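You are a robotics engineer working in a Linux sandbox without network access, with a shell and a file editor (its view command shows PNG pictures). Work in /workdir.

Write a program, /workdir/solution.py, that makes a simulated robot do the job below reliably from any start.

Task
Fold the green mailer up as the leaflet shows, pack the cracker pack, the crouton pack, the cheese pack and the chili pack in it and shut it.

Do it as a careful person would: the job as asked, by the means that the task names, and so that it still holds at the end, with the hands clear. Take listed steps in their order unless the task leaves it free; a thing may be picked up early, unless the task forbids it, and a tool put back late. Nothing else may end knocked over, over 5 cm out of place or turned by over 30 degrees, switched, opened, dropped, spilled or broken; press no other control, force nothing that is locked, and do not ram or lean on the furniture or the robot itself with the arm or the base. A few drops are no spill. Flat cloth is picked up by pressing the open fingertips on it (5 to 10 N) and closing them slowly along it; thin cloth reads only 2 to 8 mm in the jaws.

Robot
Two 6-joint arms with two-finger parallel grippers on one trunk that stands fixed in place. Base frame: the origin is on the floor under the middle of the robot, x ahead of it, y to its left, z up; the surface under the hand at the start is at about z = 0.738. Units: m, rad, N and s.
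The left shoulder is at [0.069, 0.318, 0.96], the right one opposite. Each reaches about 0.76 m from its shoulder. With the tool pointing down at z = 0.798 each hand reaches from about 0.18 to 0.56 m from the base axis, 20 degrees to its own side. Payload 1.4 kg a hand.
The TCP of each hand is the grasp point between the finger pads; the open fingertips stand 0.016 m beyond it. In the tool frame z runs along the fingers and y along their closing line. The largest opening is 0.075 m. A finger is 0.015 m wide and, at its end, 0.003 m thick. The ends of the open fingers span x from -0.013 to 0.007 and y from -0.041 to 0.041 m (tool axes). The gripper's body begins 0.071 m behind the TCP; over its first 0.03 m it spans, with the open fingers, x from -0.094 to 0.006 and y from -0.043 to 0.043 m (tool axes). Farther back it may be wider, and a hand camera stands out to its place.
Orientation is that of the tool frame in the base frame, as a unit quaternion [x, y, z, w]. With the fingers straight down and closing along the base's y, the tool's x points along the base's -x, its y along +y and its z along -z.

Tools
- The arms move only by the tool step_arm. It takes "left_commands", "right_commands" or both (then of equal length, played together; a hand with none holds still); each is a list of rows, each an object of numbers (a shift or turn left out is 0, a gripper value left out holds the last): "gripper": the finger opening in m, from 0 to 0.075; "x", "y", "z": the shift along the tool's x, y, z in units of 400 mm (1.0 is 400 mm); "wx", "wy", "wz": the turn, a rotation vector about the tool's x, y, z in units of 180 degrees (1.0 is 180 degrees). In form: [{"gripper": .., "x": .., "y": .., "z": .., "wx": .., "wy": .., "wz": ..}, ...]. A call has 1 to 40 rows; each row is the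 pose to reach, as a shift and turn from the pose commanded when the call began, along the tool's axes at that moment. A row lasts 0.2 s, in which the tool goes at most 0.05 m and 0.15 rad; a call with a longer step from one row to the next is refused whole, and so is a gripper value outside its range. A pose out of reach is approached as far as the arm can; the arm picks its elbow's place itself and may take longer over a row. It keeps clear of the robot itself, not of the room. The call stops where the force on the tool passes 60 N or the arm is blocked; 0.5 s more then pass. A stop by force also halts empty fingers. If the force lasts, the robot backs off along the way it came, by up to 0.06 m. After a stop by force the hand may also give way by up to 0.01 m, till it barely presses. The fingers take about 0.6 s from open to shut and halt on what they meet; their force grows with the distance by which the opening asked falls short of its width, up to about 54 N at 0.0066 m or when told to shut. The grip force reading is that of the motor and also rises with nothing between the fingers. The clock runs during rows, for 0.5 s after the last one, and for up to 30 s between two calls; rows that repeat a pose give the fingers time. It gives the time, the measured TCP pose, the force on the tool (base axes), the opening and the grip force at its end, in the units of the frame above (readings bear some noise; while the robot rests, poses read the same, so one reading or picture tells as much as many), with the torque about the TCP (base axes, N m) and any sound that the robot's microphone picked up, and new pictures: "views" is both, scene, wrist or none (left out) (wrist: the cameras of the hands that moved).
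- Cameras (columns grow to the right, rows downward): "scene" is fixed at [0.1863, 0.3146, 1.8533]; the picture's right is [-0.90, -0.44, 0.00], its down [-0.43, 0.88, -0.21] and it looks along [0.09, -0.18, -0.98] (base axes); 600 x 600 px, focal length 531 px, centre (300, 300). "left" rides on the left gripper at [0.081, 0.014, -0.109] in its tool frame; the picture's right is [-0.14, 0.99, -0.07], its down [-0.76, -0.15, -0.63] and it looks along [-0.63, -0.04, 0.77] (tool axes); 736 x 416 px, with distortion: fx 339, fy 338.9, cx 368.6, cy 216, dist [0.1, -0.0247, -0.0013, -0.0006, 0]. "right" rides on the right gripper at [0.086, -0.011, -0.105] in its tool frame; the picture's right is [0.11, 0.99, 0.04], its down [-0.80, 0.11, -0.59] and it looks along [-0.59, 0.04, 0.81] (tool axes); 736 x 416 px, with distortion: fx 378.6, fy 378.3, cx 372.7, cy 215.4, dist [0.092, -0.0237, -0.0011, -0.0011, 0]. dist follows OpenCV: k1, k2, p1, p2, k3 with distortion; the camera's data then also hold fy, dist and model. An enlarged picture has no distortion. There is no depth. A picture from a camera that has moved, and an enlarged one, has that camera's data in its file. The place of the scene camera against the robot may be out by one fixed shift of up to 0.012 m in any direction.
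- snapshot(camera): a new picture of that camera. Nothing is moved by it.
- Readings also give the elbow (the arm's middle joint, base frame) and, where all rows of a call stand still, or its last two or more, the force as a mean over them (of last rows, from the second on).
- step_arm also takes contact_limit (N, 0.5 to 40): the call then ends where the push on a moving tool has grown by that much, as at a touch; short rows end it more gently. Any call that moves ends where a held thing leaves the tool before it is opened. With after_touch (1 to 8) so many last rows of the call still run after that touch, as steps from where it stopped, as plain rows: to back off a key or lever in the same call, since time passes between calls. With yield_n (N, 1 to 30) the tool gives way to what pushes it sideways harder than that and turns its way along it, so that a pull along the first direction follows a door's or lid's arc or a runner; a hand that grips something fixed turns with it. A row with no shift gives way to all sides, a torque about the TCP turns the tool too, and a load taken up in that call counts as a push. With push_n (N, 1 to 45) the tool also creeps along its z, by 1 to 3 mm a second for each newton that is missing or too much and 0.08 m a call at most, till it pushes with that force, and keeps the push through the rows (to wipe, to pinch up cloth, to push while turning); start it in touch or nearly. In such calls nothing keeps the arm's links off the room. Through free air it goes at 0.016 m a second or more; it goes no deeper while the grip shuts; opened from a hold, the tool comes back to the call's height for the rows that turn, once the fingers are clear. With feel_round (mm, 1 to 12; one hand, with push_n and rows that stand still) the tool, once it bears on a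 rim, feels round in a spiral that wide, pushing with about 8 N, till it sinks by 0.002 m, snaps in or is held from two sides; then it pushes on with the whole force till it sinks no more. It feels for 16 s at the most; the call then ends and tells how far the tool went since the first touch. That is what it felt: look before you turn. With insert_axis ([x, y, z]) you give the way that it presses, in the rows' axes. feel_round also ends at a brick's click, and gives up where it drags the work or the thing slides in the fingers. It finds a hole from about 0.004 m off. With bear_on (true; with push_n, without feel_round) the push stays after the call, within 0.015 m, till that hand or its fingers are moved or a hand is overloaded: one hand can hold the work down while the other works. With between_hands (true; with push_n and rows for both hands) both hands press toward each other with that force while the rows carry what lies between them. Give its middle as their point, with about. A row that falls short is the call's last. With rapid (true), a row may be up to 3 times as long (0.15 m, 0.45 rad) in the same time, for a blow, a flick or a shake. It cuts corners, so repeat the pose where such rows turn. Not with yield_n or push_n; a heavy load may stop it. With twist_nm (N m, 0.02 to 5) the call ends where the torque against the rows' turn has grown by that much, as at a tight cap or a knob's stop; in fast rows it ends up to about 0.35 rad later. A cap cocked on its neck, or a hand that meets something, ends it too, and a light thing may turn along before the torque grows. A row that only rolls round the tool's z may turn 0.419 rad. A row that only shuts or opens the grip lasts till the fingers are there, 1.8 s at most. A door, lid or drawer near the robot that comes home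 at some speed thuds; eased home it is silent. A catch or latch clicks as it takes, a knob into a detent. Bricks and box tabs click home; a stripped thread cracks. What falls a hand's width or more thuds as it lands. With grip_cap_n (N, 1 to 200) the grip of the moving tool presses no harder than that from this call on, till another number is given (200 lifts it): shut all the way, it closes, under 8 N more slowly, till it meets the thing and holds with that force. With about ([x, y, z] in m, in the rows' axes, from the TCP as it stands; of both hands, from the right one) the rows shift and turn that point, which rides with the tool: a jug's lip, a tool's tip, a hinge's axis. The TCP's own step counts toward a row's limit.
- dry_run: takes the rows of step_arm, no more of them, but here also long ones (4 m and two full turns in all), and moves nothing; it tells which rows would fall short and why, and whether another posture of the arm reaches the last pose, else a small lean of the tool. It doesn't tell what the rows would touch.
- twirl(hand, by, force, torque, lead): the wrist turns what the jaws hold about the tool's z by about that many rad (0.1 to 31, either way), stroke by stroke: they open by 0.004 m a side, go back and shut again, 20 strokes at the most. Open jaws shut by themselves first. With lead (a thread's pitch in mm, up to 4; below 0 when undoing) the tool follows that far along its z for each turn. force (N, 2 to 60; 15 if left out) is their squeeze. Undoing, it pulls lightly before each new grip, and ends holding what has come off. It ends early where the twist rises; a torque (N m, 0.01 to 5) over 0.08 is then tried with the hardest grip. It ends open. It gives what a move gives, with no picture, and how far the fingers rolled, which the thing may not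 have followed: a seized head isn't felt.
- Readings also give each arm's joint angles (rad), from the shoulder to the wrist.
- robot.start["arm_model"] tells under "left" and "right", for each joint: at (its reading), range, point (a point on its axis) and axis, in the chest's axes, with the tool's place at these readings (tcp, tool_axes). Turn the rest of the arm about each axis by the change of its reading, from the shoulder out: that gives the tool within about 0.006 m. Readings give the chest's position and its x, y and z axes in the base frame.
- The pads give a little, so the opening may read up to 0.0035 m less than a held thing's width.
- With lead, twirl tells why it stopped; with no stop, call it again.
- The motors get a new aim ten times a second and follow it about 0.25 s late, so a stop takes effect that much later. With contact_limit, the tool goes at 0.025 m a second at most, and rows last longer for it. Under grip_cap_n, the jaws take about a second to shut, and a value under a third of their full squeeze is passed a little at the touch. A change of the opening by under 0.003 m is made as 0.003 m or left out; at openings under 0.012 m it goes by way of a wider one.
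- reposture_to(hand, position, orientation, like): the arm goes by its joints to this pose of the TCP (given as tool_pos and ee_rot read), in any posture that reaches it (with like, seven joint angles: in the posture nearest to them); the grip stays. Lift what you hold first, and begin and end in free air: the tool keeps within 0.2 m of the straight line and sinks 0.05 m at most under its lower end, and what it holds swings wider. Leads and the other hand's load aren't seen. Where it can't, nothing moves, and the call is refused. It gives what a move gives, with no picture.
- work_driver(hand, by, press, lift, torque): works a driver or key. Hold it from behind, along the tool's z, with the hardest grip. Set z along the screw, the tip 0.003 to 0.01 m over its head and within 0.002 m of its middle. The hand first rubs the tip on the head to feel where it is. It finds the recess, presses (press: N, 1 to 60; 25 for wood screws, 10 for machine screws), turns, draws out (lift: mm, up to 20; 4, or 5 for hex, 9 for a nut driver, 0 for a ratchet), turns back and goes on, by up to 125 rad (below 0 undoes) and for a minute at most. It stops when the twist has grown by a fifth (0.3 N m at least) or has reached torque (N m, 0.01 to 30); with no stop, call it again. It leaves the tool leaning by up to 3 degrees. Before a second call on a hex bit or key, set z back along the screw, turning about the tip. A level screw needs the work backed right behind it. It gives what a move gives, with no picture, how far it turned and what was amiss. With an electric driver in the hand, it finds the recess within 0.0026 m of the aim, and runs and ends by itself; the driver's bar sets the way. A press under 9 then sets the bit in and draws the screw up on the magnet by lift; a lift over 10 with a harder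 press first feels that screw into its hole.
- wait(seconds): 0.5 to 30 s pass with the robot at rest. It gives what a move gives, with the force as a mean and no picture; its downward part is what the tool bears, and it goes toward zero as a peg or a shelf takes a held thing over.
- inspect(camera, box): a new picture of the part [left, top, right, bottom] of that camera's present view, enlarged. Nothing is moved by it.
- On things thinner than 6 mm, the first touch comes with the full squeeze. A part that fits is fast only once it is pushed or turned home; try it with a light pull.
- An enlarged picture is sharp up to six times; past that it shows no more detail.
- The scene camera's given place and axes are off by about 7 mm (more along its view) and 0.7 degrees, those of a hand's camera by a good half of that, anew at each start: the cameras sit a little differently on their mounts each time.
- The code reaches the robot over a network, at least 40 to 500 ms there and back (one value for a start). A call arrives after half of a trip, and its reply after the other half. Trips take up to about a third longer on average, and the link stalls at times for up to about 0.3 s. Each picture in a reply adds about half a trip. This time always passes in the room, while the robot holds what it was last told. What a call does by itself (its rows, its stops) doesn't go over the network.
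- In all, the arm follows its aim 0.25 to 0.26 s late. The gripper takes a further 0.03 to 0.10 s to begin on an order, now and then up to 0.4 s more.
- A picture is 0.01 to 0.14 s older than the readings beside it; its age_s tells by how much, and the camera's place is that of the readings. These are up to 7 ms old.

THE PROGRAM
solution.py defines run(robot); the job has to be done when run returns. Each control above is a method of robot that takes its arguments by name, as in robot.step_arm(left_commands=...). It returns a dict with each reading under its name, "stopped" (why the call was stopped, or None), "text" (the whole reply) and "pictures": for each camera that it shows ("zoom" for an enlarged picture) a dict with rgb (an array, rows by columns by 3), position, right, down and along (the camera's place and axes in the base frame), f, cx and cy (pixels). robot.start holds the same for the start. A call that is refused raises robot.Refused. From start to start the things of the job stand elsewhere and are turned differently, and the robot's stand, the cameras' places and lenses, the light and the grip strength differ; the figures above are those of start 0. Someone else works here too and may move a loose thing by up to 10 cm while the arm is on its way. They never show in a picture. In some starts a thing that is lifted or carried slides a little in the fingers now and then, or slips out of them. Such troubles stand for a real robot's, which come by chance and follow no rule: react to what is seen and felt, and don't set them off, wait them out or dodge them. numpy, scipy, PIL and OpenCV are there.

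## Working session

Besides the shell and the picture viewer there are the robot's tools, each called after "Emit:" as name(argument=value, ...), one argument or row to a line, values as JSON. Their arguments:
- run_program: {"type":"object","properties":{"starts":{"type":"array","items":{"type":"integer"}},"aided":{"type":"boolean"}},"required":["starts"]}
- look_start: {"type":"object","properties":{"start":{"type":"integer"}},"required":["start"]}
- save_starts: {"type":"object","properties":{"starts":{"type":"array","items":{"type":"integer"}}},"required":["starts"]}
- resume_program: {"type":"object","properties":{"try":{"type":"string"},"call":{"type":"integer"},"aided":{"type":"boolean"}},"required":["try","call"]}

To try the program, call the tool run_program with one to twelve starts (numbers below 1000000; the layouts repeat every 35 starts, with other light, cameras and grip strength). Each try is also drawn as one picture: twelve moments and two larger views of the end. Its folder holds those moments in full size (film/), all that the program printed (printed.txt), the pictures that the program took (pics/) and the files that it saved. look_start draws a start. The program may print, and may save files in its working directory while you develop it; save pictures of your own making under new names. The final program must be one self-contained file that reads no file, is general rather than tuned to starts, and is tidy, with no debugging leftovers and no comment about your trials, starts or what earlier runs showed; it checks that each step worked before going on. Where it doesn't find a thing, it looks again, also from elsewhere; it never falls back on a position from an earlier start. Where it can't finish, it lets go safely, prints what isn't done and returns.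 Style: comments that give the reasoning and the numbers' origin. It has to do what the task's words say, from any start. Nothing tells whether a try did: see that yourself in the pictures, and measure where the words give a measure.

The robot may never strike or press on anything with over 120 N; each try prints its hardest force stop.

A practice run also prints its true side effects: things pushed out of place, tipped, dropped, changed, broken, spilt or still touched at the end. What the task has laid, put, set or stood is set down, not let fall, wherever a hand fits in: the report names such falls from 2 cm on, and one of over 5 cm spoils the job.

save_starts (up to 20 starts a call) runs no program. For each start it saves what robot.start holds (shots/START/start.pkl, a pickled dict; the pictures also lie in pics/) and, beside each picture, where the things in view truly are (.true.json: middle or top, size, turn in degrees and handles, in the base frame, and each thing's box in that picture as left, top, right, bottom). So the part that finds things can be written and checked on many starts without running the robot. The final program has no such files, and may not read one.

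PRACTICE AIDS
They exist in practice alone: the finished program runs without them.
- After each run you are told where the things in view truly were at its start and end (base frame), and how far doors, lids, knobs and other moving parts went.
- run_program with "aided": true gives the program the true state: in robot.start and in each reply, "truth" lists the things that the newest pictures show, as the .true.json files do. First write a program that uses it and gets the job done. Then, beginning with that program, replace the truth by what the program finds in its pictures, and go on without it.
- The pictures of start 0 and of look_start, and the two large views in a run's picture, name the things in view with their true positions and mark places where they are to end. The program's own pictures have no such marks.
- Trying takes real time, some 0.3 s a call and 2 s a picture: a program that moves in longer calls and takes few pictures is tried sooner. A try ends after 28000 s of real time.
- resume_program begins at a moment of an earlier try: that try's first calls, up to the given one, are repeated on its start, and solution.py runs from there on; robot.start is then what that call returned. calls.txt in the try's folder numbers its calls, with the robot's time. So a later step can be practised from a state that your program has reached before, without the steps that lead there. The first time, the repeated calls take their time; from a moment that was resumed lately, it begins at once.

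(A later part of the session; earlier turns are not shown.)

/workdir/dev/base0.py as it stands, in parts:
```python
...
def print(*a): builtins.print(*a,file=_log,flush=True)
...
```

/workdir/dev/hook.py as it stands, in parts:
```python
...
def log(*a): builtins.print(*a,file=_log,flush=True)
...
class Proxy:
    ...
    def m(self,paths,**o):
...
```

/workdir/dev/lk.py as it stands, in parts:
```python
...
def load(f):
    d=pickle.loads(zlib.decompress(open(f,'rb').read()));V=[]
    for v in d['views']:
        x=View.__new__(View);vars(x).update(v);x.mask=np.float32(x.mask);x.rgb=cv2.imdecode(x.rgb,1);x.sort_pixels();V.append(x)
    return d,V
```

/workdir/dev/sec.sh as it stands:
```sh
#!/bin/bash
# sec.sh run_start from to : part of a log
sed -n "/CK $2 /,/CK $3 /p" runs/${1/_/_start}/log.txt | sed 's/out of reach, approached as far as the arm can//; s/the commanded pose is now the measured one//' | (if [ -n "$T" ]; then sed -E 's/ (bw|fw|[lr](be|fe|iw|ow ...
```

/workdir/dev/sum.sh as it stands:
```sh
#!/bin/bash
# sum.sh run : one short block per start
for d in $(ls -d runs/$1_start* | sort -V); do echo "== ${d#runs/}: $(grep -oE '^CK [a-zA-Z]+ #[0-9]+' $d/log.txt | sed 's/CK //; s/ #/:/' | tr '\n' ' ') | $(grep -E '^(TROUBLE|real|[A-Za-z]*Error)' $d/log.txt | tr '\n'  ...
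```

```bash
cd /workdir; cp -r src tmp/src_087; pkill -f 'sleep 10'; sort -k2 -n tmp/mem.txt | tail -1; N=8 bash dev/sum.sh 087 | sed -E 's/survey.*lsR/lsR/; s/: the held thing left the tool; the commanded pose is ?/ LEFT/g' | cut -c1-250
```

```text
09:57:18 3236 308:python3.13 297:python3.13 296:python3.13
== 087_start36: lsR:354 lw:422 tray:444 packed:627 shut:727  | real 2024 cpu 62 MB 307 
 469 (left hand) LEFT; 473 (left hand) LEFT;
== 087_start38: lsR:399 lw:460 tray:481 packed:695 shut:791  | real 2192 cpu 64 MB 323 
 LIMIT 133 right 0  go; 519 (left hand) LEFT;
== 087_start41: lsR:445 lw:510 tray:532 packed:713 shut:811  | real 2152 cpu 72 MB 312 
 120 (right hand) LEFT; 121 stopped (right hand): the held thing left the tool; the commanded; 124 (right hand) LEFT; LIMIT 204 right 2  go;
== 087_start43: lsR:435 lw:498 tray:519 packed:720 shut:854  | real 2291 cpu 68 MB 308 
 490 (right hand): the force on the tool passed its limit at 60 N (the; LIMIT 821 left 0  flap_seen; LIMIT 840 left 0  flap_seen; LIMIT 850 left 0  flap_seen;
== 087_start44: lsR:437 lw:499 tray:520 packed:753 shut:850  | real 2093 cpu 66 MB 341 
 LIMIT 186 left 2  go; LIMIT 612 left 0  go; LIMIT 616 left 0  go; LIMIT 620 left 0  go; LIMIT 624 left 0  go; LIMIT 628 left 0  go; LIMIT 632 left 0  go; LIMIT 634 left 0  go;
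== 087_start47: lsR:447 lw:515 tray:536 packed:737 shut:846  | real 2135 cpu 66 MB 346 
 LIMIT 205 right 2  go; 563 (left hand) LEFT; 712 (right hand) LEFT;
== 087_start48: lsR:505 lw:581 tray:607 packed:793 shut:908  | real 2267 cpu 73 MB 336 
 LIMIT 130 left 2  go; 155 (left hand) LEFT; 156 stopped (left hand): the held thing left the tool; the commanded ; LIMIT 235 left 0  go; 570 (left hand) LEFT; 727 (right hand) LEFT;
== 087_start49: lsR:478 lw:538 tray:558 packed:740 shut:827  | real 2098 cpu 66 MB 330 
 86 (right hand) LEFT;
== 087_start51: lsR:364 lw:425 tray:447 packed:622 shut:713  | real 2120 cpu 64 MB 308 
 59 right hand out of reach, approached as far as the arm can: row 12 ; 62 right hand out of reach, approached as far as the arm can: row 2 (; LIMIT 76 left 0  go;
== 087_start52: lsR:479 lw:545 tray:565 packed:761 shut:862  | real 2341 cpu 73 MB 330 
 LIMIT 182 left 2  go; LIMIT 197 right 0  go; LIMIT 227 right 0  go; LIMIT 569 left 2  go;
== 087_start53: lsR:518 lw:580 tray:601 packed:775 shut:869  | real 2238 cpu 72 MB 327 
 LIMIT 178 left 0  go; LIMIT 181 left 2  go; 222 (right hand) LEFT;
== 087_start54: lsR:410 lw:469 tray:490 packed:679 shut:777  | real 1918 cpu 62 MB 307 
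 LIMIT 532 left 1  go; LIMIT 539 left 2  go;
```

```bash
cd /workdir; grep -E '^ +(#|> )(47[0-9]|48[6-9]|49[0-9])' runs/087_start43/log.txt | sed -E 's/ (lbe|rbe|lfe|rfe|llw|rlw|row)=[-0-9]+//g' | cut -c1-170; sed -n '489,492p' runs/087_start43/calls.txt
```

```text
 #470 ease_back:9 r tip[101 38 17] off[2 0 1] w30 F[-0.6 -0.4 -9.1] d(-5 2 3) low=18
 #471 ease_back:9 r tip[101 38 17] off[2 0 -3] w30 F[0.1 -2.2 -6.5] d(-5 2 3) low=18
 #472 ease_back:9 r tip[102 35 16] off[3 -2 -7] w30 F[0.5 -3.1 -3.6] d(-4 1 2) low=18
 #473 ease_back:9 r tip[104 31 16] off[5 -5 -10] w30 F[0.5 -3.1 -2.3] d(-4 0 1) low=18
 #474 ease_back:9 r tip[104 31 16] off[5 -6 -8] w30 F[0.3 -2.2 -3.2] d(-4 0 1) low=18
 #475 ease_back:9 r tip[104 32 16] off[5 -6 -7] w30 F[0.2 -1.9 -3.8] d(-4 -1 1) low=18
 #476 ease_back:9 l tip[-103 34 43] off[-3 1 -2] w2 F[0.1 -2.1 -3.4] d(-4 -1 1) low=18
 #477 ease_back:9 l tip[-104 35 44] off[-4 1 -2] w2 F[0.2 -1.7 -2.7] d(-4 -1 2) low=18
 #478 pinch:3 r tip[100 31 16] off[1 -6 -7] w2 F[1.4 -2.4 -3.2] d(-2 -2 1) low=18
 #479 let_go:4 l tip[-103 35 44] off[-1 1 0] w25 F[0.1 -0.5 0.7] d(-2 -2 1) low=18
 #487 roll_side:20 l tip[-264 25 11] off[0 0 -1] w0 F[0.3 -0. -0.5] d(-1 -5 0) bw=88 fw=90
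 #489 roll_side:21 l tip[-83 29 16] off[4 4 4] w36 F[1.1 2. -21.2] d(5 -1 -1) liw=54 low=90 lwt=99
   > 490 stopped in row 9 (right hand): the force on the tool passed its limit at 60 N (the readings are from after the stop); the commande
 #492 roll_side:26 l tip[-90 36 23] off[0 0 0] w9 F[0.2 0.5 -0.5] d(9 5 -1) TILT1 liw=109 low=90 lwt=71
   > 493 heard: click, click
 #493 roll_side:30 l tip[-93 28 14] off[3 3 2] w20 F[-0. -1.1 -25.2] d(5 2 -1) liw=90 low=90 lwt=89
 #494 roll_side:32 l tip[-94 32 18] off[6 7 6] w9 F[0.2 0. -12.7] d(7 2 -1) liw=89 low=90 lwt=91
 #495 let_go:4 r tip[108 33 20] off[0 0 0] w25 F[0.1 0. -0. ] d(7 2 -1) liw=89 low=90 lwt=91
489 914.0 s step_arm
490 916.5 s step_arm
491 917.4 s reposture_to
492 918.3 s reposture_to
```

```bash
cd /workdir; T=1 K='llw|rlw' bash dev/sec.sh 087_43 packed shut | sed -E 's/ F\[[^]]*\]//' | cut -c1-110 | grep -vE 'pinch|flap_seen' | sed -n '12,48p'
```

```text
 #746 leave_wing:2 l tip[-91 -21 84] off[-1 1 1] w20 d(-2 0 1)
 #747 leave_wing:3 l tip[-200 -42 152] off[1 0 -2] w20 d(-2 0 1) l=49 tf=-11
LOOK 0.3s #749 t=1330 est(465.6 -3.4 -89.3) d(-5.6 5.4 -2.1 0.3) tilt0 l=49/50 tf=-11/0 
 #753 grip:6 l tip[-46 -53 165] off[-1 -2 -3] w48 d(-6 -6 0) l=49 tf=-11
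 #755 leave_wing:2 r tip[88 -27 86] off[2 0 -2] w20 d(-6 -4 0) l=46
 #756 leave_wing:3 r tip[195 -46 156] off[-1 1 -2] w20 d(-6 -4 0) l=46
 #757 lower_lid:10 l tip[-46 -79 121] off[-1 1 0] w2 d(-7 -3 0) l=68 tf=-6
LOOK 0.2s #759 t=1354 est(469.6 5.7 -89.7) d(-6.6 -1.7 -2.1 0.7) tilt0 l=68/71 tf=-6/0 
 #764 lower_lid:12 r tip[59 -27 101] off[-1 0 0] w0 d(2 -7 1) l=69 tf=-8
 #765 lower_lid:14 l tip[-135 -130 178] off[2 0 0] w50 d(3 -8 1) l=70
 #766 bend_flap:7 r tip[62 -36 64] off[2 -2 -2] w0 d(4 -9 1) l=88
LOOK 0.3s #768 t=1376 est(464.8 -1.2 -90.4) d(-3.8 3.2 -2.1 1.4) tilt0 l=88/92 
 #772 bend_flap:10 l tip[35 -102 81] off[0 0 1] w0 d(-3 -4 1) l=88
 #773 bend_flap:11 l tip[35 -106 65] off[0 0 -3] w0 d(-2 0 1) l=88 tf=15
 #774 bend_flap:12 l tip[-43 -142 149] off[2 0 -2] w0 d(-2 0 1) l=88 tf=15
 #776 bend_flap:14 r tip[59 -16 121] off[-1 -1 -2] w0 d(3 -10 1) l=63 tf=16
LOOK 2.0s #781 t=1409 est(457.9 -4.8 -89.8) d(-2.9 0.8 -2.1 0.8) tilt0 l=?/68 tf=?/11 
 #782 tuck_in:2 r tip[144 -1 121] off[0 -1 1] w0 d(-1 -3 1) l=63 tf=16
 #787 tuck_in:3 r tip[101 -1 62] off[2 -1 -4] w0 d(-1 -3 1) l=63 tf=16
 #793 shoehorn:7 l tip[38 -130 111] off[0 0 3] w0 d(-1 -3 1) l=63 tf=16
 #794 shoehorn:10 l tip[31 -80 86] off[-7 -2 4] w0 d(1 11 -5) l=63 tf=56
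 #795 shoehorn:12 l tip[34 -47 84] off[-4 3 6] w0 d(1 12 -5) l=52 tf=94
 #796 shoehorn:17 l tip[37 -44 56] off[-1 11 8] w0 d(1 12 -5) l=60 tf=106
 #802 tuck_in:12 r tip[55 -3 115] off[-5 25 18] w0 d(3 11 -5) l=60 tf=107
 #803 tuck_in:15 l tip[-34 -94 134] off[-2 -4 -4] w0 d(16 -8 -34) l=75 tf=52
 #804 tuck_in:17 r tip[61 -36 68] off[1 -2 1] w0 d(11 -11 -34) l=87 tf=51
LOOK 2.0s #809 t=1469 est(445.4 -13.8 -126.4) d(-2.4 0.8 -2.1 0.4) tilt0 l=?/65 tf=51/49 
 #810 tuck_in:2 r tip[145 1 119] off[1 1 -1] w0 d(1 -2 0) l=62 tf=51
 #814 tuck_in:3 r tip[105 -5 56] off[6 -5 -10] w0 d(1 -2 0) l=61 tf=51
 #818 raise_lid:8 l tip[38 -142 69] off[0 0 0] w0 d(1 -2 0) l=61 tf=51
 #819 raise_lid:9 l tip[38 -85 104] off[0 6 1] w0 d(1 -2 0) l=52 tf=60
LOOK 0.9s #822 t=1498 est(445.6 -20.0 -125.2) d(-2.6 7.0 -2.1 -0.8) tilt0 l=52/57 tf=60/50 
 #826 shoehorn:7 l tip[38 -116 100] off[0 1 1] w0 d(-4 -6 -1) l=52 tf=60
 #827 shoehorn:10 l tip[39 -56 91] off[1 22 9] w0 d(-4 -6 -1) l=43 tf=104
 #828 shoehorn:12 l tip[40 -39 87] off[2 11 9] w0 d(-4 -6 -1) l=41 tf=119
 #829 shoehorn:17 l tip[38 -49 50] off[0 6 2] w0 d(-5 2 -4) l=61 tf=112
 #835 tuck_in:12 r tip[60 -21 95] off[0 8 -2] w0 d(-2 4 -7) l=73 tf=115
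```

```bash
cd /workdir; for d in runs/08[67]_start*; do grep -E 'shoehorn:17|tuck_in:12|tuck_in:15' $d/log.txt | sed -E 's/ (bw|fw|[lr](be|fe|iw|ow|wt|lw))=[-0-9?\/]*//g; s/^ #[0-9]+ //; s/tuck_in:15.*d\(/d(/; s/(shoehorn:17 l|tuck_in:12 r) //; s/ w0//; s/off\[[^]]*\] //' | paste -d'|' - - - | sed "s/^/${d:5:3}.${d:14} /"; done
```

```text
086.35 tip[43 -54 55] F[1.5 2.1 -4.4] d(-5 -7 1) l=58 tf=110|tip[60 -17 102] F[-0.9 -1.8 -9.1] d(-5 -7 1) l=68 tf=113|d(-1 -10 -2) l=77 tf=99
086.37 tip[43 -52 52] F[0.2 0.9 -2.6] d(2 -8 -0) l=56 tf=110|tip[61 -13 103] F[-0.5 -2.8 -7.7] d(2 -7 -0) l=67 tf=113|d(2 -13 -4) l=78 tf=98
086.39 tip[41 -52 52] F[-0.9 -0.7 -0.7] d(-14 -1 1) l=59 tf=109|tip[60 -20 103] F[-1.4 -0.6 -8.4] d(-14 -1 1) l=68 tf=114|d(-12 -5 -0) l=74 tf=99
086.40 tip[41 -50 51] F[0.2 -0.3 -1.4] d(-3 9 1) l=47 tf=104|tip[63 -9 102] F[-1.3 -2.6 -8.3] d(-3 9 1) l=66 tf=114|d(-3 6 1) l=77 tf=98
086.45 tip[40 -52 52] F[0.1 -0.2 -1.8] d(-19 -3 3) l=60 tf=111|tip[59 -11 103] F[-1.1 -1.7 -8.9] d(-19 -3 3) l=66 tf=114|d(-19 -11 -0) l=78 tf=99
087.36 tip[41 -53 50] F[-0.8 -0.3 -0.8] d(14 5 -4) l=60 tf=110|tip[60 -17 106] F[-1.9 -1.5 -9.3] d(14 5 -4) l=68 tf=114|d(15 -1 -5) l=77 tf=98
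087.38 tip[42 -53 55] F[0.2 0.7 -2.6] d(-2 6 -1) l=60 tf=110|tip[60 -19 104] F[-1. -1.5 -8.7] d(-2 6 -1) l=68 tf=114|d(-2 2 -3) l=74 tf=99
087.41 tip[42 -51 52] F[-0.1 -0. -1.5] d(-13 9 2) l=60 tf=111|tip[61 -17 104] F[-2.8 -0.9 -9.8] d(-13 9 2) l=67 tf=113|d(-13 5 0) l=75 tf=99
087.43 tip[37 -44 56] F[2.3 0.4 -3.9] d(1 12 -5) l=60 tf=106|tip[55 -3 115] F[-1.4 -2.4 -11.4] d(3 11 -5) l=60 tf=107|d(16 -8 -34) l=75 tf=52
087.43 tip[38 -49 50] F[0.2 -0.1 -1.8] d(-5 2 -4) l=61 tf=112|tip[60 -21 95] F[-0.8 -1.8 -6.9] d(-2 4 -7) l=73 tf=115|d(21 -2 -13) l=84 tf=95
087.44 tip[41 -53 52] F[0. -0.1 -1.3] d(14 10 -3) l=50 tf=109|tip[60 -23 102] F[-1.4 -1.5 -9.8] d(14 11 -3) l=71 tf=112|d(16 -1 -3) l=86 tf=94
087.47 tip[43 -52 54] F[1.2 1.4 -3.6] d(4 -10 -1) l=59 tf=110|tip[59 -14 104] F[-0.9 -2.4 -8.5] d(4 -10 -1) l=67 tf=113|d(9 -16 -4) l=81 tf=97
087.48 tip[39 -50 49] F[-1.2 -2. 1.1] d(-15 -8 3) l=49 tf=107|tip[58 -14 100] F[0. -2. -8.] d(-15 -8 3) l=69 tf=113|d(-17 -13 2) l=78 tf=97
087.49 tip[37 -46 53] F[0.5 -0.9 -1.4] d(-9 17 -2) l=60 tf=110|tip[60 -19 101] F[-1. -1.2 -8.9] d(-9 17 -3) l=70 tf=116|d(1 8 -3) l=80 tf=97
087.51 tip[42 -52 53] F[1. 1.2 -3.3] d(-15 -1 2) l=61 tf=112|tip[61 -18 103] F[-0.9 -1.5 -7.7] d(-15 -0 2) l=68 tf=114|d(-9 -8 -0) l=79 tf=98
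087.52 tip[40 -51 51] F[0.1 -0.1 -1.5] d(-8 2 1) l=60 tf=110|tip[59 -18 102] F[-1.5 -0.9 -10. ] d(-8 3 1) l=69 tf=114|d(-1 -3 -2) l=80 tf=97
087.53 tip[40 -52 53] F[2.5 2.3 -4.3] d(3 4 -3) l=60 tf=111|tip[59 -16 104] F[-0.8 -2.2 -9.3] d(3 4 -3) l=68 tf=114|d(9 1 -7) l=79 tf=98
087.54 tip[38 -49 53] F[1.4 0.5 -3.1] d(5 -10 -1) l=60 tf=110|tip[61 -21 105] F[-1.5 -1.3 -9.2] d(5 -10 -1) l=69 tf=114|d(10 -15 -3) l=78 tf=98
```

```bash
cd /workdir; for s in 47 48; do grep '   P ' runs/087_start$s/log.txt | cut -c1-200; done; T=1 K='l|tf|llw|rlw' bash dev/sec.sh 087_47 tray packed | sed -E 's/ d\(.*//' | cut -c1-100 | sed -n '/#70[5-9]/,$p' | head -24;  T=1 K='l|tf|llw|rlw' bash dev/sec.sh 087_48 survey laid | sed -E 's/ d\(.*//' | cut -c1-100 | sed -n '/#12[6-9]/,/#19[0-9]/p' | grep -v clasp | head -30
```

```text
   P 737  che[-32 -28  21] -1 t26 chi[ 42 -33  12] -0 t0 cra[48 20 13] -1 t0 cro[-39  21  13] -1 t0
   P 793  che[ 24 -35  12] 3 t0 chi[-51 -30  11] 2 t0 cra[20 22 13] 4 t0 cro[-67  19  13] 3 t0
 #705 clasp:8 r tip[367 7 5] off[0 0 -1] w62 F[0.1 -0.1 0.8]
 #706 clasp:8 r tip[367 7 5] off[0 0 -1] w56 F[0.1 0. 0.3]
 #707 clasp:8 r tip[367 6 5] off[0 -1 -1] w61 F[0.1 -0.2 1.2]
 #708 clasp:8 r tip[366 7 5] off[-1 0 -1] w55 F[0.2 -0.2 1.5]
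 #709 clasp:8 r tip[366 7 5] off[-1 0 -1] w60 F[0.2 -0.3 1. ]
 #710 clasp:8 r tip[366 7 5] off[-1 0 -1] w55 F[0.3 -0.3 1.5]
 #711 clasp:8 r tip[366 5 5] off[-1 -2 0] w59 F[0.1 0.3 -0.1]
   > 712 stopped in row 3 (right hand): the held thing left the tool; 
 #714 move:46 r tip[366 7 6] off[-1 0 0] w53 F[0.1 0.1 -0. ]
 #714 clasp:8 r tip[366 7 6] off[-1 0 0] w53 F[0.1 0.1 -0. ]
 #715 carry:3 r tip[367 4 18] off[0 -3 -3] w53 F[0.1 -0. 1.4]
 #716 carry:3 r tip[210 -24 86] off[0 1 -2] w53 F[-0. -0. 0.]
 #718 carry:3 r tip[38 -25 89] off[-2 0 1] w53 F[-0. 0.4 -1.2]
LOOK 0.2s #720 t=1230 est(421.6 -0.2 -90.4)
 #721 carry:3 r tip[37 -24 39] off[0 1 3] w53 F[-0.2 0.4 -1.7]
 #723 set_down:6 r tip[38 -23 14] off[1 -3 -2] w53 F[0.2 -0.2 1.8]
 #724 set_down:6 r tip[37 -23 10] off[0 -3 -2] w53 F[0.2 -0.1 1.3]
 #725 set_down:6 r tip[37 -21 8] off[0 -1 0] w53 F[0. -0. 0.3]
 #726 set_down:6 r tip[36 -21 7] off[-1 -1 3] w53 F[-0.2 0.4 -1.3]
 #727 set_down:6 r tip[36 -22 7] off[-1 -2 7] w53 F[-0.4 0.9 -2.9]
 #728 set_down:9 r tip[36 -20 7] off[-1 -1 4] w65 F[-0.2 0.2 -1.3]
 #729 set_down:11 r tip[38 -22 30] off[1 -2 -5] w65 F[0.1 -0.5 2.2]
 #730 stow:23 r tip[189 -28 87] off[-1 -3 -1] w65 F[0.1 -0.2 1.7]
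LOOK 0.2s #736 t=1250 est(421.5 -0.2 -90.6)
 #126 set_aside:22 l tip[-353 -45 92] off[-1 0 -3] w75 F[-0.1 0.3 -0.9]
 #127 approach:11 l tip[-211 161 94] off[0 0 2] w75 F[-0.2 0.4 -0.6]
 #129 shove:19 l tip[-187 146 5] off[0 -6 -6] w0 F[0.5 -1. 0.3]
   > LIMIT 130 left 2 [ 8.5 77.4 12.6 86.9 -2.2 74.5] go
 #131 approach:11 l tip[-209 161 89] off[1 -1 -3] w75 F[0.1 -0.4 0.7]
 #133 approach:11 l tip[-232 82 79] off[-2 1 2] w75 F[0.3 -0.1 -0.2]
 #135 pick:25 l tip[-186 105 32] off[-1 1 3] w75 F[0.2 0.2 -1. ]
 #137 pick:27 l tip[-184 103 4] off[0 -1 -1] w75 F[-0.1 -0.1 0.6]
   > 155 stopped in row 3 (left hand): the held thing left the tool; 
   > 156 stopped (left hand): the held thing left the tool; 
 #157 move:46 l tip[-184 102 3] off[0 -2 -2] w47 F[-0.1 0.2 -0. ]
 #162 carry:3 l tip[-185 102 14] off[-1 -3 -6] w45 F[-0. 0.4 -0.9]
 #163 carry:3 l tip[-463 -46 29] off[-1 0 4] w45 F[-0.3 0.2 -1.1]
 #164 set_down:6 l tip[-462 -46 15] off[0 0 2] w45 F[-0.5 0.3 -1.4]
 #165 set_down:6 l tip[-463 -46 12] off[0 0 3] w45 F[-0.4 0.3 -1.4]
 #166 set_down:6 l tip[-463 -45 8] off[0 0 3] w45 F[-0.4 0.3 -1.6]
 #167 set_down:6 l tip[-462 -46 3] off[1 -1 2] w45 F[-0.4 0.3 -1. ]
 #168 set_down:6 l tip[-463 -46 1] off[0 -1 4] w45 F[-0.4 0.3 -1.2]
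 #169 set_down:9 l tip[-462 -47 0] off[1 -1 0] w75 F[-0.1 0. 0.3]
 #170 set_down:11 l tip[-461 -48 29] off[2 -2 -3] w75 F[0.1 -0.1 1.4]
 #171 set_aside:22 l tip[-462 -47 90] off[1 -1 -5] w75 F[0.2 -0.2 1.5]
 #175 nudge_blank:19 r tip[532 -275 235] off[-1 -2 0] w75 F[0.2 0. 1.7]
 #179 nudge_blank:20 l tip[-115 126 2] off[-27 -10 2] w0 F[4.9 1.4 -3.2]
 #184 approach:11 r tip[299 156 95] off[1 2 3] w75 F[-0.3 0.7 -0.9]
 #186 pick:25 r tip[268 188 37] off[3 4 8] w75 F[-1.8 3. -4.1]
 #188 pick:27 r tip[265 185 7] off[0 2 2] w75 F[0.6 -1.5 1.5]
 #189 pick:32 r tip[266 185 7] off[0 2 0] w75 F[0.8 -2.1 2.1]
```

```bash
cd /workdir; f(){ sed -n "/#$2 /,/#$3 /p" runs/087_start$1/log.txt | sed -E 's/ (d\(|[a-z]+=).*//' | awk '/clasp:8/{printf "%s ",$(NF-3); c=1; next} {if(c)print ""; c=0; print}' | grep -vE 'set_down:6|LOOK' | cut -c1-130; }; f 48 137 162; echo; f 48 608 655; echo; T=1 bash dev/sec.sh 087_47 tray packed | grep -nE 'stow|set_down:11' | cut -c1-50
```

```text
 #137 pick:27 l tip[-184 103 4] off[0 -1 -1] w75 F[-0.1 -0.1 0.6]
w59 w53 w59 w53 w58 w51 F[-0.1 w51 w56 w49 w55 w49 w54 w47 w53 w47 w52 
   > 155 stopped in row 3 (left hand): the held thing left the tool; the commanded pose is now the measured one
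   > 156 stopped (left hand): the held thing left the tool; the commanded pose is now the measured one
 #157 move:46 l tip[-184 102 3] off[0 -2 -2] w47 F[-0.1 0.2 -0. ]
F[-0.1 w51 w46 w50 w45 
 #162 carry:3 l tip[-185 102 14] off[-1 -3 -6] w45 F[-0. 0.4 -0.9]

 #608 approach:11 l tip[-641 -75 79] off[-1 0 3] w75 F[-0.5 0.4 -2.4]
 #610 pick:25 l tip[-679 -38 32] off[-2 0 4] w75 F[-0.4 0.4 -2. ]
 #612 pick:27 l tip[-676 -38 3] off[1 0 -1] w75 F[0.3 -0.3 1.4]
w57 w53 w58 w53 w57 w50 w56 w50 w54 w48 w54 F[0.7 w54 w48 w52 w46 F[0.3 w45 
 #631 carry:3 l tip[-673 -40 10] off[4 -2 -9] w45 F[0.6 -0.5 3.7]
 #632 carry:3 l tip[-211 -1 87] off[-1 -1 -1] w45 F[0.1 -0. 0.5]
 #634 carry:3 l tip[-39 -3 88] off[1 -3 0] w45 F[-0.3 0.1 0.4]
 #637 carry:3 l tip[-49 21 45] off[-1 -2 1] w45 F[-0. -0. 0.2]
 #646 set_down:9 l tip[-46 34 15] off[1 4 4] w57 F[-0. -0.4 -0.3]
 #647 set_down:11 l tip[-49 29 39] off[-2 0 -4] w57 F[-0.4 -1.3 2.6]
 #648 stow:23 l tip[-189 2 87] off[1 2 -1] w57 F[0.1 0.2 -0.7]
 #655 approach:11 l tip[-538 -76 77] off[-1 -2 0] w75 F[-0. 0.4 -0.9]

39: #581 set_down:11 l tip[-44 28 43] off[-2 0 -1]
40: #582 stow:23 l tip[-190 0 87] off[0 0 -1] w60 
66: #618 set_down:11 l tip[43 30 40] off[-1 1 -3] 
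67: #619 stow:23 l tip[-189 3 87] off[1 3 -1] w61 
92: #656 set_down:11 r tip[-36 -9 44] off[1 -1 -7]
93: #657 stow:23 r tip[191 -27 85] off[1 -2 -3] w7
137: #729 set_down:11 r tip[38 -22 30] off[1 -2 -5
138: #730 stow:23 r tip[189 -28 87] off[-1 -3 -1] 
```

```bash
cd /workdir; cat > dev/pp.py <<'E'
import sys,glob,re,numpy as np
for d in sorted(sum([glob.glob('runs/%s_start*'%a) for a in sys.argv[1:]],[])):
    t=open(d+'/log.txt').read();m=re.search(r'CK packed .*est\((.*?)\) d\((.*?)\).*\n.*\n   P \d+ (.*)',t)
    if not m: continue
    e=np.array(m[1].split(),float);o=np.array(m[2].split(),float);s=''
    for n,p,y,tl in re.findall(r'(\w+)\[(.*?)\] (\S+) t(\S+)',m[3]):
        p=np.array(p.split(),float);z=(complex(*p[:2])*np.exp(1j*np.radians(e[2]))-complex(*o[:2]))*np.exp(-1j*np.radians(e[2]+o[3]))
        s+='%s(%.0f %.0f %.0f) %.0f t%s  '%(n,z.real,z.imag,p[2]-o[2],float(y)-o[3],tl)
    print(d[5:].replace('_start','.'),s)
E
python3 dev/pp.py 086 087; T=1 bash dev/sec.sh 087_48 packed shut | grep -E 'bend_flap:7|tuck_in:17|shut:' | cut -c1-120;  sed -n "/#608 /,/#693 /p" runs/087_start48/log.txt | grep -vE 'clasp' | sed -E 's/ [a-z]+=.*//' | cut -c1-100 | sed -n '6,17p;21,36p'
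```

```text
086.35 che(-36 -23 11) -1 t0  chi(36 -16 11) 4 t0  cra(-46 33 12) 2 t0  cro(40 35 12) -1 t0  
086.37 che(-39 -19 12) -0 t0  chi(36 -21 11) -1 t0  cra(-50 31 13) 1 t0  cro(40 30 13) -0 t0  
086.39 che(35 -24 12) 2 t0  chi(-41 -20 11) 0 t0  cra(-42 31 12) -0 t0  cro(37 31 12) -0 t0  
086.40 che(36 -17 11) -0 t0  chi(-36 -18 10) -1 t0  cra(-46 34 12) -0 t0  cro(52 32 12) -1 t0  
086.45 che(-36 -16 12) -1 t0  chi(37 -20 11) -1 t0  cra(-34 32 12) -1 t0  cro(47 33 12) -2 t0  
087.36 che(-35 -23 11) 0 t0  chi(39 -17 11) 0 t0  cra(45 35 11) 1 t0  cro(-41 34 11) 1 t0  
087.38 che(-41 -13 12) -1 t0  chi(36 -17 11) -0 t0  cra(-26 34 13) 1 t0  cro(41 32 23) 5 t16  
087.41 che(-35 -16 11) -1 t0  chi(35 -18 11) 0 t0  cra(-42 30 12) -1 t0  cro(41 32 12) 0 t0  
087.43 che(-33 -26 12) -1 t0  chi(36 -21 12) 1 t0  cra(43 33 12) -1 t0  cro(-45 30 12) 2 t0  
087.44 che(-36 -17 11) -0 t0  chi(36 -19 11) 4 t0  cra(-46 36 12) 1 t0  cro(39 35 12) 1 t0  
087.47 che(-38 -17 20) 0 t26  chi(37 -21 11) 1 t0  cra(41 32 12) 0 t0  cro(-46 31 12) 0 t0  
087.48 che(35 -26 12) 0 t0  chi(-40 -18 11) -0 t0  cra(33 31 13) 2 t0  cro(-54 32 13) 0 t0  
087.49 che(36 -13 11) 2 t0  chi(-33 -18 10) 1 t0  cra(42 40 11) 0 t0  cro(-46 35 11) 2 t0  
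087.51 che(32 -7 12) 1 t0  chi(-37 -21 11) -1 t0  cra(28 37 12) 1 t0  cro(-42 35 12) 1 t0  
087.52 che(36 -20 11) 2 t0  chi(-37 -21 11) -0 t0  cra(43 35 11) -0 t0  cro(-37 33 11) 0 t0  
087.53 che(35 -18 11) 1 t0  chi(-40 -20 12) 3 t0  cra(36 32 21) 6 t14  cro(-39 34 12) 2 t0  
087.54 che(-36 -20 12) 1 t0  chi(36 -21 12) 1 t0  cra(-36 32 12) 1 t0  cro(45 35 12) 1 t0  
 #844 bend_flap:7 r tip[60 -36 63] off[0 -2 -4] w0 F[-0.5 0.6 -20.9] d(-11 -13 2) l=88 rlw=89
 #891 tuck_in:17 r tip[58 -27 64] off[-2 7 -2] w0 F[0.2 -0.3 -8.7] d(-17 -13 2) l=89 rlw=89 tf=91
 #901 shut:14 r tip[6 -37 62] off[6 -3 -4] w0 F[-1.6 0.4 -15.7] d(-13 -9 2) l=89 rlw=89 tf=90
 #634 carry:3 l tip[-39 -3 88] off[1 -3 0] w45 F[-0.3 0.1 0.4] d(-10 -12 3)
LOOK 0.3s #636
 #637 carry:3 l tip[-49 21 45] off[-1 -2 1] w45 F[-0. -0. 0.2] d(-8 -10 1)
 #641 set_down:6 l tip[-49 28 23] off[-1 -1 -1] w45 F[0.1 0.1 0.2] d(-8 -10 1)
 #642 set_down:6 l tip[-48 29 19] off[0 -1 -1] w45 F[-0. 0. 0.3] d(-8 -10 1)
 #643 set_down:6 l tip[-47 30 17] off[1 0 1] w45 F[0. 0.3 -0.6] d(-8 -10 1)
 #644 set_down:6 l tip[-47 30 13] off[1 0 1] w45 F[0. 0.3 -0.4] d(-8 -10 1)
 #645 set_down:6 l tip[-47 30 12] off[1 1 4] w45 F[0.5 1.2 -2.5] d(-8 -10 1)
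 #646 set_down:9 l tip[-46 34 15] off[1 4 4] w57 F[-0. -0.4 -0.3] d(-8 -9 1)
 #647 set_down:11 l tip[-49 29 39] off[-2 0 -4] w57 F[-0.4 -1.3 2.6] d(-8 -9 1)
 #648 stow:23 l tip[-189 2 87] off[1 2 -1] w57 F[0.1 0.2 -0.7] d(-8 -9 1)
LOOK 0.6s #654
 #678 carry:3 l tip[-565 -31 9] off[4 -3 -10] w47 F[0.6 -0.8 5.1] d(-11 -11 3)
 #679 carry:3 l tip[-211 -1 86] off[-1 -1 -2] w47 F[0.1 -0.1 1. ] d(-11 -11 3)
 #681 carry:3 l tip[37 -3 89] off[-3 -3 1] w47 F[0.1 0.1 0.4] d(-11 -11 3)
LOOK 0.2s #683
 #684 carry:3 l tip[40 20 44] off[-2 -3 -1] w47 F[0.3 0.5 -0.5] d(-8 -10 1)
 #687 set_down:6 l tip[40 28 25] off[-1 -1 1] w47 F[0.1 0.2 -0.2] d(-8 -10 1)
 #688 set_down:6 l tip[42 29 23] off[0 1 2] w47 F[0.2 0.4 -0.9] d(-8 -10 1)
 #689 set_down:6 l tip[42 30 19] off[1 1 3] w47 F[0.3 0.5 -1.3] d(-8 -10 1)
 #690 set_down:6 l tip[42 30 14] off[0 1 2] w47 F[0.2 0.3 -0.8] d(-8 -10 1)
 #691 set_down:6 l tip[42 30 12] off[1 1 4] w47 F[0.4 0.6 -1.5] d(-8 -10 1)
 #692 set_down:9 l tip[42 33 15] off[1 5 4] w58 F[0. -0.5 -0.2] d(-9 -8 1)
 #693 set_down:11 l tip[40 30 41] off[-1 1 -2] w59 F[0. -0.3 0.6] d(-9 -8 1)
```

```bash
cd /workdir; cat > tmp/t16.py <<'E'
import sys,glob,re,numpy as np,pickle
for d in sorted(glob.glob('runs/08[67]_start*')):
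    t=open(d+'/log.txt').read();m=re.search(r'CK packed .*est\((.*?)\) d\((.*?)\).*\n.*\n   P \d+ (.*)',t)
    if not m: continue
    e=np.array(m[1].split(),float);o=np.array(m[2].split(),float);X=[]
    for n,p,y,tl in re.findall(r'(cr\w+)\[(.*?)\] (\S+) t(\S+)',m[3]):
        p=np.array(p.split(),float);X.append(((complex(*p[:2])*np.exp(1j*np.radians(e[2]))-complex(*o[:2]))*np.exp(-1j*np.radians(e[2]+o[3]))).real)
    X.sort();S=t[t.index('CK tray'):m.start()].split('\n')
    P=[p[2] for p in pickle.load(open(d+'/ck_packed.pkl','rb'))[1]['packs']][:2];P.sort(key=lambda p:-p['y'])
    I=[i for i,l in enumerate(S) if 'set_down:9' in l and abs(int(re.search(r'tip\[(\S+)',l)[1]))<90][:2];out=d[5:].replace('_start','.')
    for i,x,p,c in zip(I,X,P,(-1,1)):
        l=S[i-1];tip=int(re.search(r'tip\[(\S+)',l)[1]);off=int(re.search(r'off\[(\S+)',l)[1]);dn=int(re.search(r'd\((\S+)',l)[1]);side=-1 if ' l ' in l else 1
        k=max(j for j in range(i) if S[j].startswith('LOOK'));do=int(re.search(r'd\((\S+)',S[k-1])[1]);tg=c*(p['length']/2+4)
        out+=' | %s L%.0f held %3.0f near-far %3d lag %2d err %3.0f'%('lr'[side>0],p['length'],(tg-(tip-off))*side,do-dn,off,x-tg)
    print(out)
E
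python3 tmp/t16.py
```

```text
086.35 | l L76 held  -1 near-far  -2 lag  1 err  -4 | r L73 held   0 near-far   1 lag -1 err  -1
086.37 | l L79 held  -5 near-far  -2 lag  0 err  -6 | l L77 held  -1 near-far  -2 lag  1 err  -2
086.39 | l L80 held   6 near-far  -1 lag  0 err   2 | l L82 held  -5 near-far  -3 lag  1 err  -8
086.40 | l L81 held  -1 near-far  -1 lag  2 err  -1 | r L83 held  -1 near-far   3 lag -3 err   7
086.45 | l L76 held  13 near-far  -1 lag  1 err   9 | r L76 held   0 near-far   2 lag -3 err   4
087.36 | l L75 held   3 near-far  -1 lag  1 err   1 | r L74 held   3 near-far   2 lag  0 err   4
087.38 | l L77 held  22 near-far   0 lag -1 err  16 | l L79 held   5 near-far  -2 lag  3 err  -3
087.41 | l L81 held   2 near-far  -1 lag  3 err   3 | r L81 held   5 near-far   3 lag -3 err  -3
087.43 | l L75 held  -2 near-far  -4 lag  3 err  -3 | r L76 held   0 near-far   4 lag -3 err   1
087.44 | l L76 held   3 near-far  -3 lag  0 err  -4 | r L73 held  -0 near-far   1 lag  0 err  -1
087.47 | l L83 held   2 near-far  -3 lag  2 err  -0 | l L80 held   0 near-far  -6 lag  1 err  -3
087.48 | l L81 held  -4 near-far  -2 lag  1 err -10 | l L81 held  -3 near-far  -3 lag  1 err -11
087.49 | l L71 held  -2 near-far  -5 lag  2 err  -7 | r L73 held   1 near-far   2 lag -2 err   1
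087.51 | l L73 held   2 near-far  -2 lag  1 err  -2 | r L75 held  15 near-far   2 lag -1 err -13
087.52 | l L78 held   3 near-far  -2 lag  3 err   5 | r L78 held   1 near-far   2 lag -3 err  -0
087.53 | l L77 held   7 near-far   0 lag  1 err   4 | l L74 held  -0 near-far  -2 lag  2 err  -5
087.54 | l L78 held   8 near-far  -3 lag  3 err   7 | l L77 held  -1 near-far  -2 lag  4 err   3
```

```bash
cd /workdir && ls && wc -l src/*.py && cat src/e_pack.py && python3 dev/pp.py 087 | head -70
```

```text
dev
pics
runs
shots
solution.py
src
start0
tmp
   331 src/a_core.py
   464 src/b_vision.py
   491 src/c_setup.py
   470 src/d_fold.py
    86 src/e_pack.py
   220 src/f_shut.py
  2062 total
# ---------------------------------------------------------------- packing

class Packer(Folder):
    """Lays the packs flat in the tray, their lengths along it: the larger two at the back and
    the smaller two before them. That leaves room at the walls for the lid's wings and flap."""

    def berth(self, pack, side, column, held_off):
        """The aim that sets the pack down, which is held this far off its middle.

        The hand leans toward the robot, or its wrist would meet the standing lid: in the back
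        row by tilting the pack on its front edge. Neighbours are 8 mm apart."""
        if pack["endwise"]:
            return self.mailer.aim((37 * column, held_off - 21, BOARD + 5), rx(20) @ downward(-90))
        x = (pack["length"] / 2 + 4) * column - held_off * side
        tip = (x, 57 - pack["width"], BOARD) + rx(20) @ (0, pack["width"] / 2, 5)
        return self.mailer.aim(tip, rx(20) @ ry(20 * side) @ downward(90 * side - 90))

    def held_off(self, side):
        """How far the middle of the pack, held level, lies from the fingertips toward the camera."""
        tip, axes = self.arms[side].place()
        for seen in packs_in(self.rig.view(side), tip[2] - 5):
            off = seen.at(0, 0, 5) - tip
            if np.linalg.norm(off) < 25:
                return off @ rz(heading(axes[:, 0]))[:, 0]
        return 0.0

    def stow(self, pack, column):
        """Carries the pack to its berth and marks it as stowed, unless it slips out on the way."""
        def hover(x, **more):
            tip = self.mailer.at(x, -25 * pack["endwise"], 88)
            return replace(self.berth(pack, side, column, 0), tip=tip, pace=25, **more)

        side, hold = self.pick(pack, [(20, pack["endwise"])])
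        arm = self.arms[side]
        level = self.mailer.axes @ rx(0 if pack["endwise"] else -20) @ self.mailer.axes.T
        beside = replace(hover(210 * side), axes=level @ hover(0).axes)
        rise = 80 if distance(pack, self.mailer) < 200 else 25
        if not self.carry(pack, side, arm.aim.shifted(rise * UP), replace(beside, swing=True), beside):
            return
        off = self.held_off(side)
        if not self.carry(pack, side, *[hover(40 * column)] * 2):
            return
        self.measure([self.rig.view(hand) for hand in self.arms])
        berth = self.berth(pack, side, column, off)
        if not self.carry(pack, side, hover(40 * column),
                          *[berth.shifted(self.mailer.axes @ (0, -6, 28), pace=15)] * 2):
            return
        self.rig.settle(side)
        self.set_down(side, berth, arm.width + 12)
        self.rig.go(side, hover(40 * column, grip=arm.aim.grip), hover(190 * side, grip=arm.aim.grip))
        pack["x"], pack["y"], _ = berth.tip + off * berth.axes[:, 0]
        pack.update(yaw=self.mailer["yaw"], stowed=True)

    def covers_floor(self, pack, views):
        """Whether some view shows mostly other than green board where the pack is to lie."""
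        shapes = [pack.draw(view) * view.free for view in views]
        return any(np.sum(shape * (1 - view.mask)) > 0.55 * shape.sum() > 100
                   for shape, view in zip(shapes, views))

    def put_in(self, pack, column):
        for _ in range(6):
            pack["stowed"] = False
            if not self.in_tray(pack):
                self.square_up(45)
            try:
                self.stow(pack, column)
            except Trouble:
                if self.load or not self.in_tray(pack):
                    raise
                print("A pack slipped over the tray and can't be taken up again; it stays where it fell.")
                pack["fallen"] = True
            for side in self.arms:
                self.let_go(side)
            views = self.look(also=("lid",))
            if pack["fallen"] or pack["stowed"] and self.covers_floor(pack, views):
                return
        raise Trouble("a pack won't stay in the fingers")

    def pack_up(self):
        self.packs.sort(key=lambda pack: -pack["length"] * pack["width"])
        for endwise, row in enumerate((self.packs[:2], self.packs[2:])):
            for column, pack in zip((LEFT, RIGHT), sorted(row, key=lambda pack: -pack["y"])):
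                pack["endwise"] = endwise
                self.put_in(pack, column)


087.36 che(-35 -23 11) 0 t0  chi(39 -17 11) 0 t0  cra(45 35 11) 1 t0  cro(-41 34 11) 1 t0  
087.38 che(-41 -13 12) -1 t0  chi(36 -17 11) -0 t0  cra(-26 34 13) 1 t0  cro(41 32 23) 5 t16  
087.41 che(-35 -16 11) -1 t0  chi(35 -18 11) 0 t0  cra(-42 30 12) -1 t0  cro(41 32 12) 0 t0  
087.43 che(-33 -26 12) -1 t0  chi(36 -21 12) 1 t0  cra(43 33 12) -1 t0  cro(-45 30 12) 2 t0  
087.44 che(-36 -17 11) -0 t0  chi(36 -19 11) 4 t0  cra(-46 36 12) 1 t0  cro(39 35 12) 1 t0  
087.47 che(-38 -17 20) 0 t26  chi(37 -21 11) 1 t0  cra(41 32 12) 0 t0  cro(-46 31 12) 0 t0  
087.48 che(35 -26 12) 0 t0  chi(-40 -18 11) -0 t0  cra(33 31 13) 2 t0  cro(-54 32 13) 0 t0  
087.49 che(36 -13 11) 2 t0  chi(-33 -18 10) 1 t0  cra(42 40 11) 0 t0  cro(-46 35 11) 2 t0  
087.51 che(32 -7 12) 1 t0  chi(-37 -21 11) -1 t0  cra(28 37 12) 1 t0  cro(-42 35 12) 1 t0  
087.52 che(36 -20 11) 2 t0  chi(-37 -21 11) -0 t0  cra(43 35 11) -0 t0  cro(-37 33 11) 0 t0  
087.53 che(35 -18 11) 1 t0  chi(-40 -20 12) 3 t0  cra(36 32 21) 6 t14  cro(-39 34 12) 2 t0  
087.54 che(-36 -20 12) 1 t0  chi(36 -21 12) 1 t0  cra(-36 32 12) 1 t0  cro(45 35 12) 1 t0  
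```

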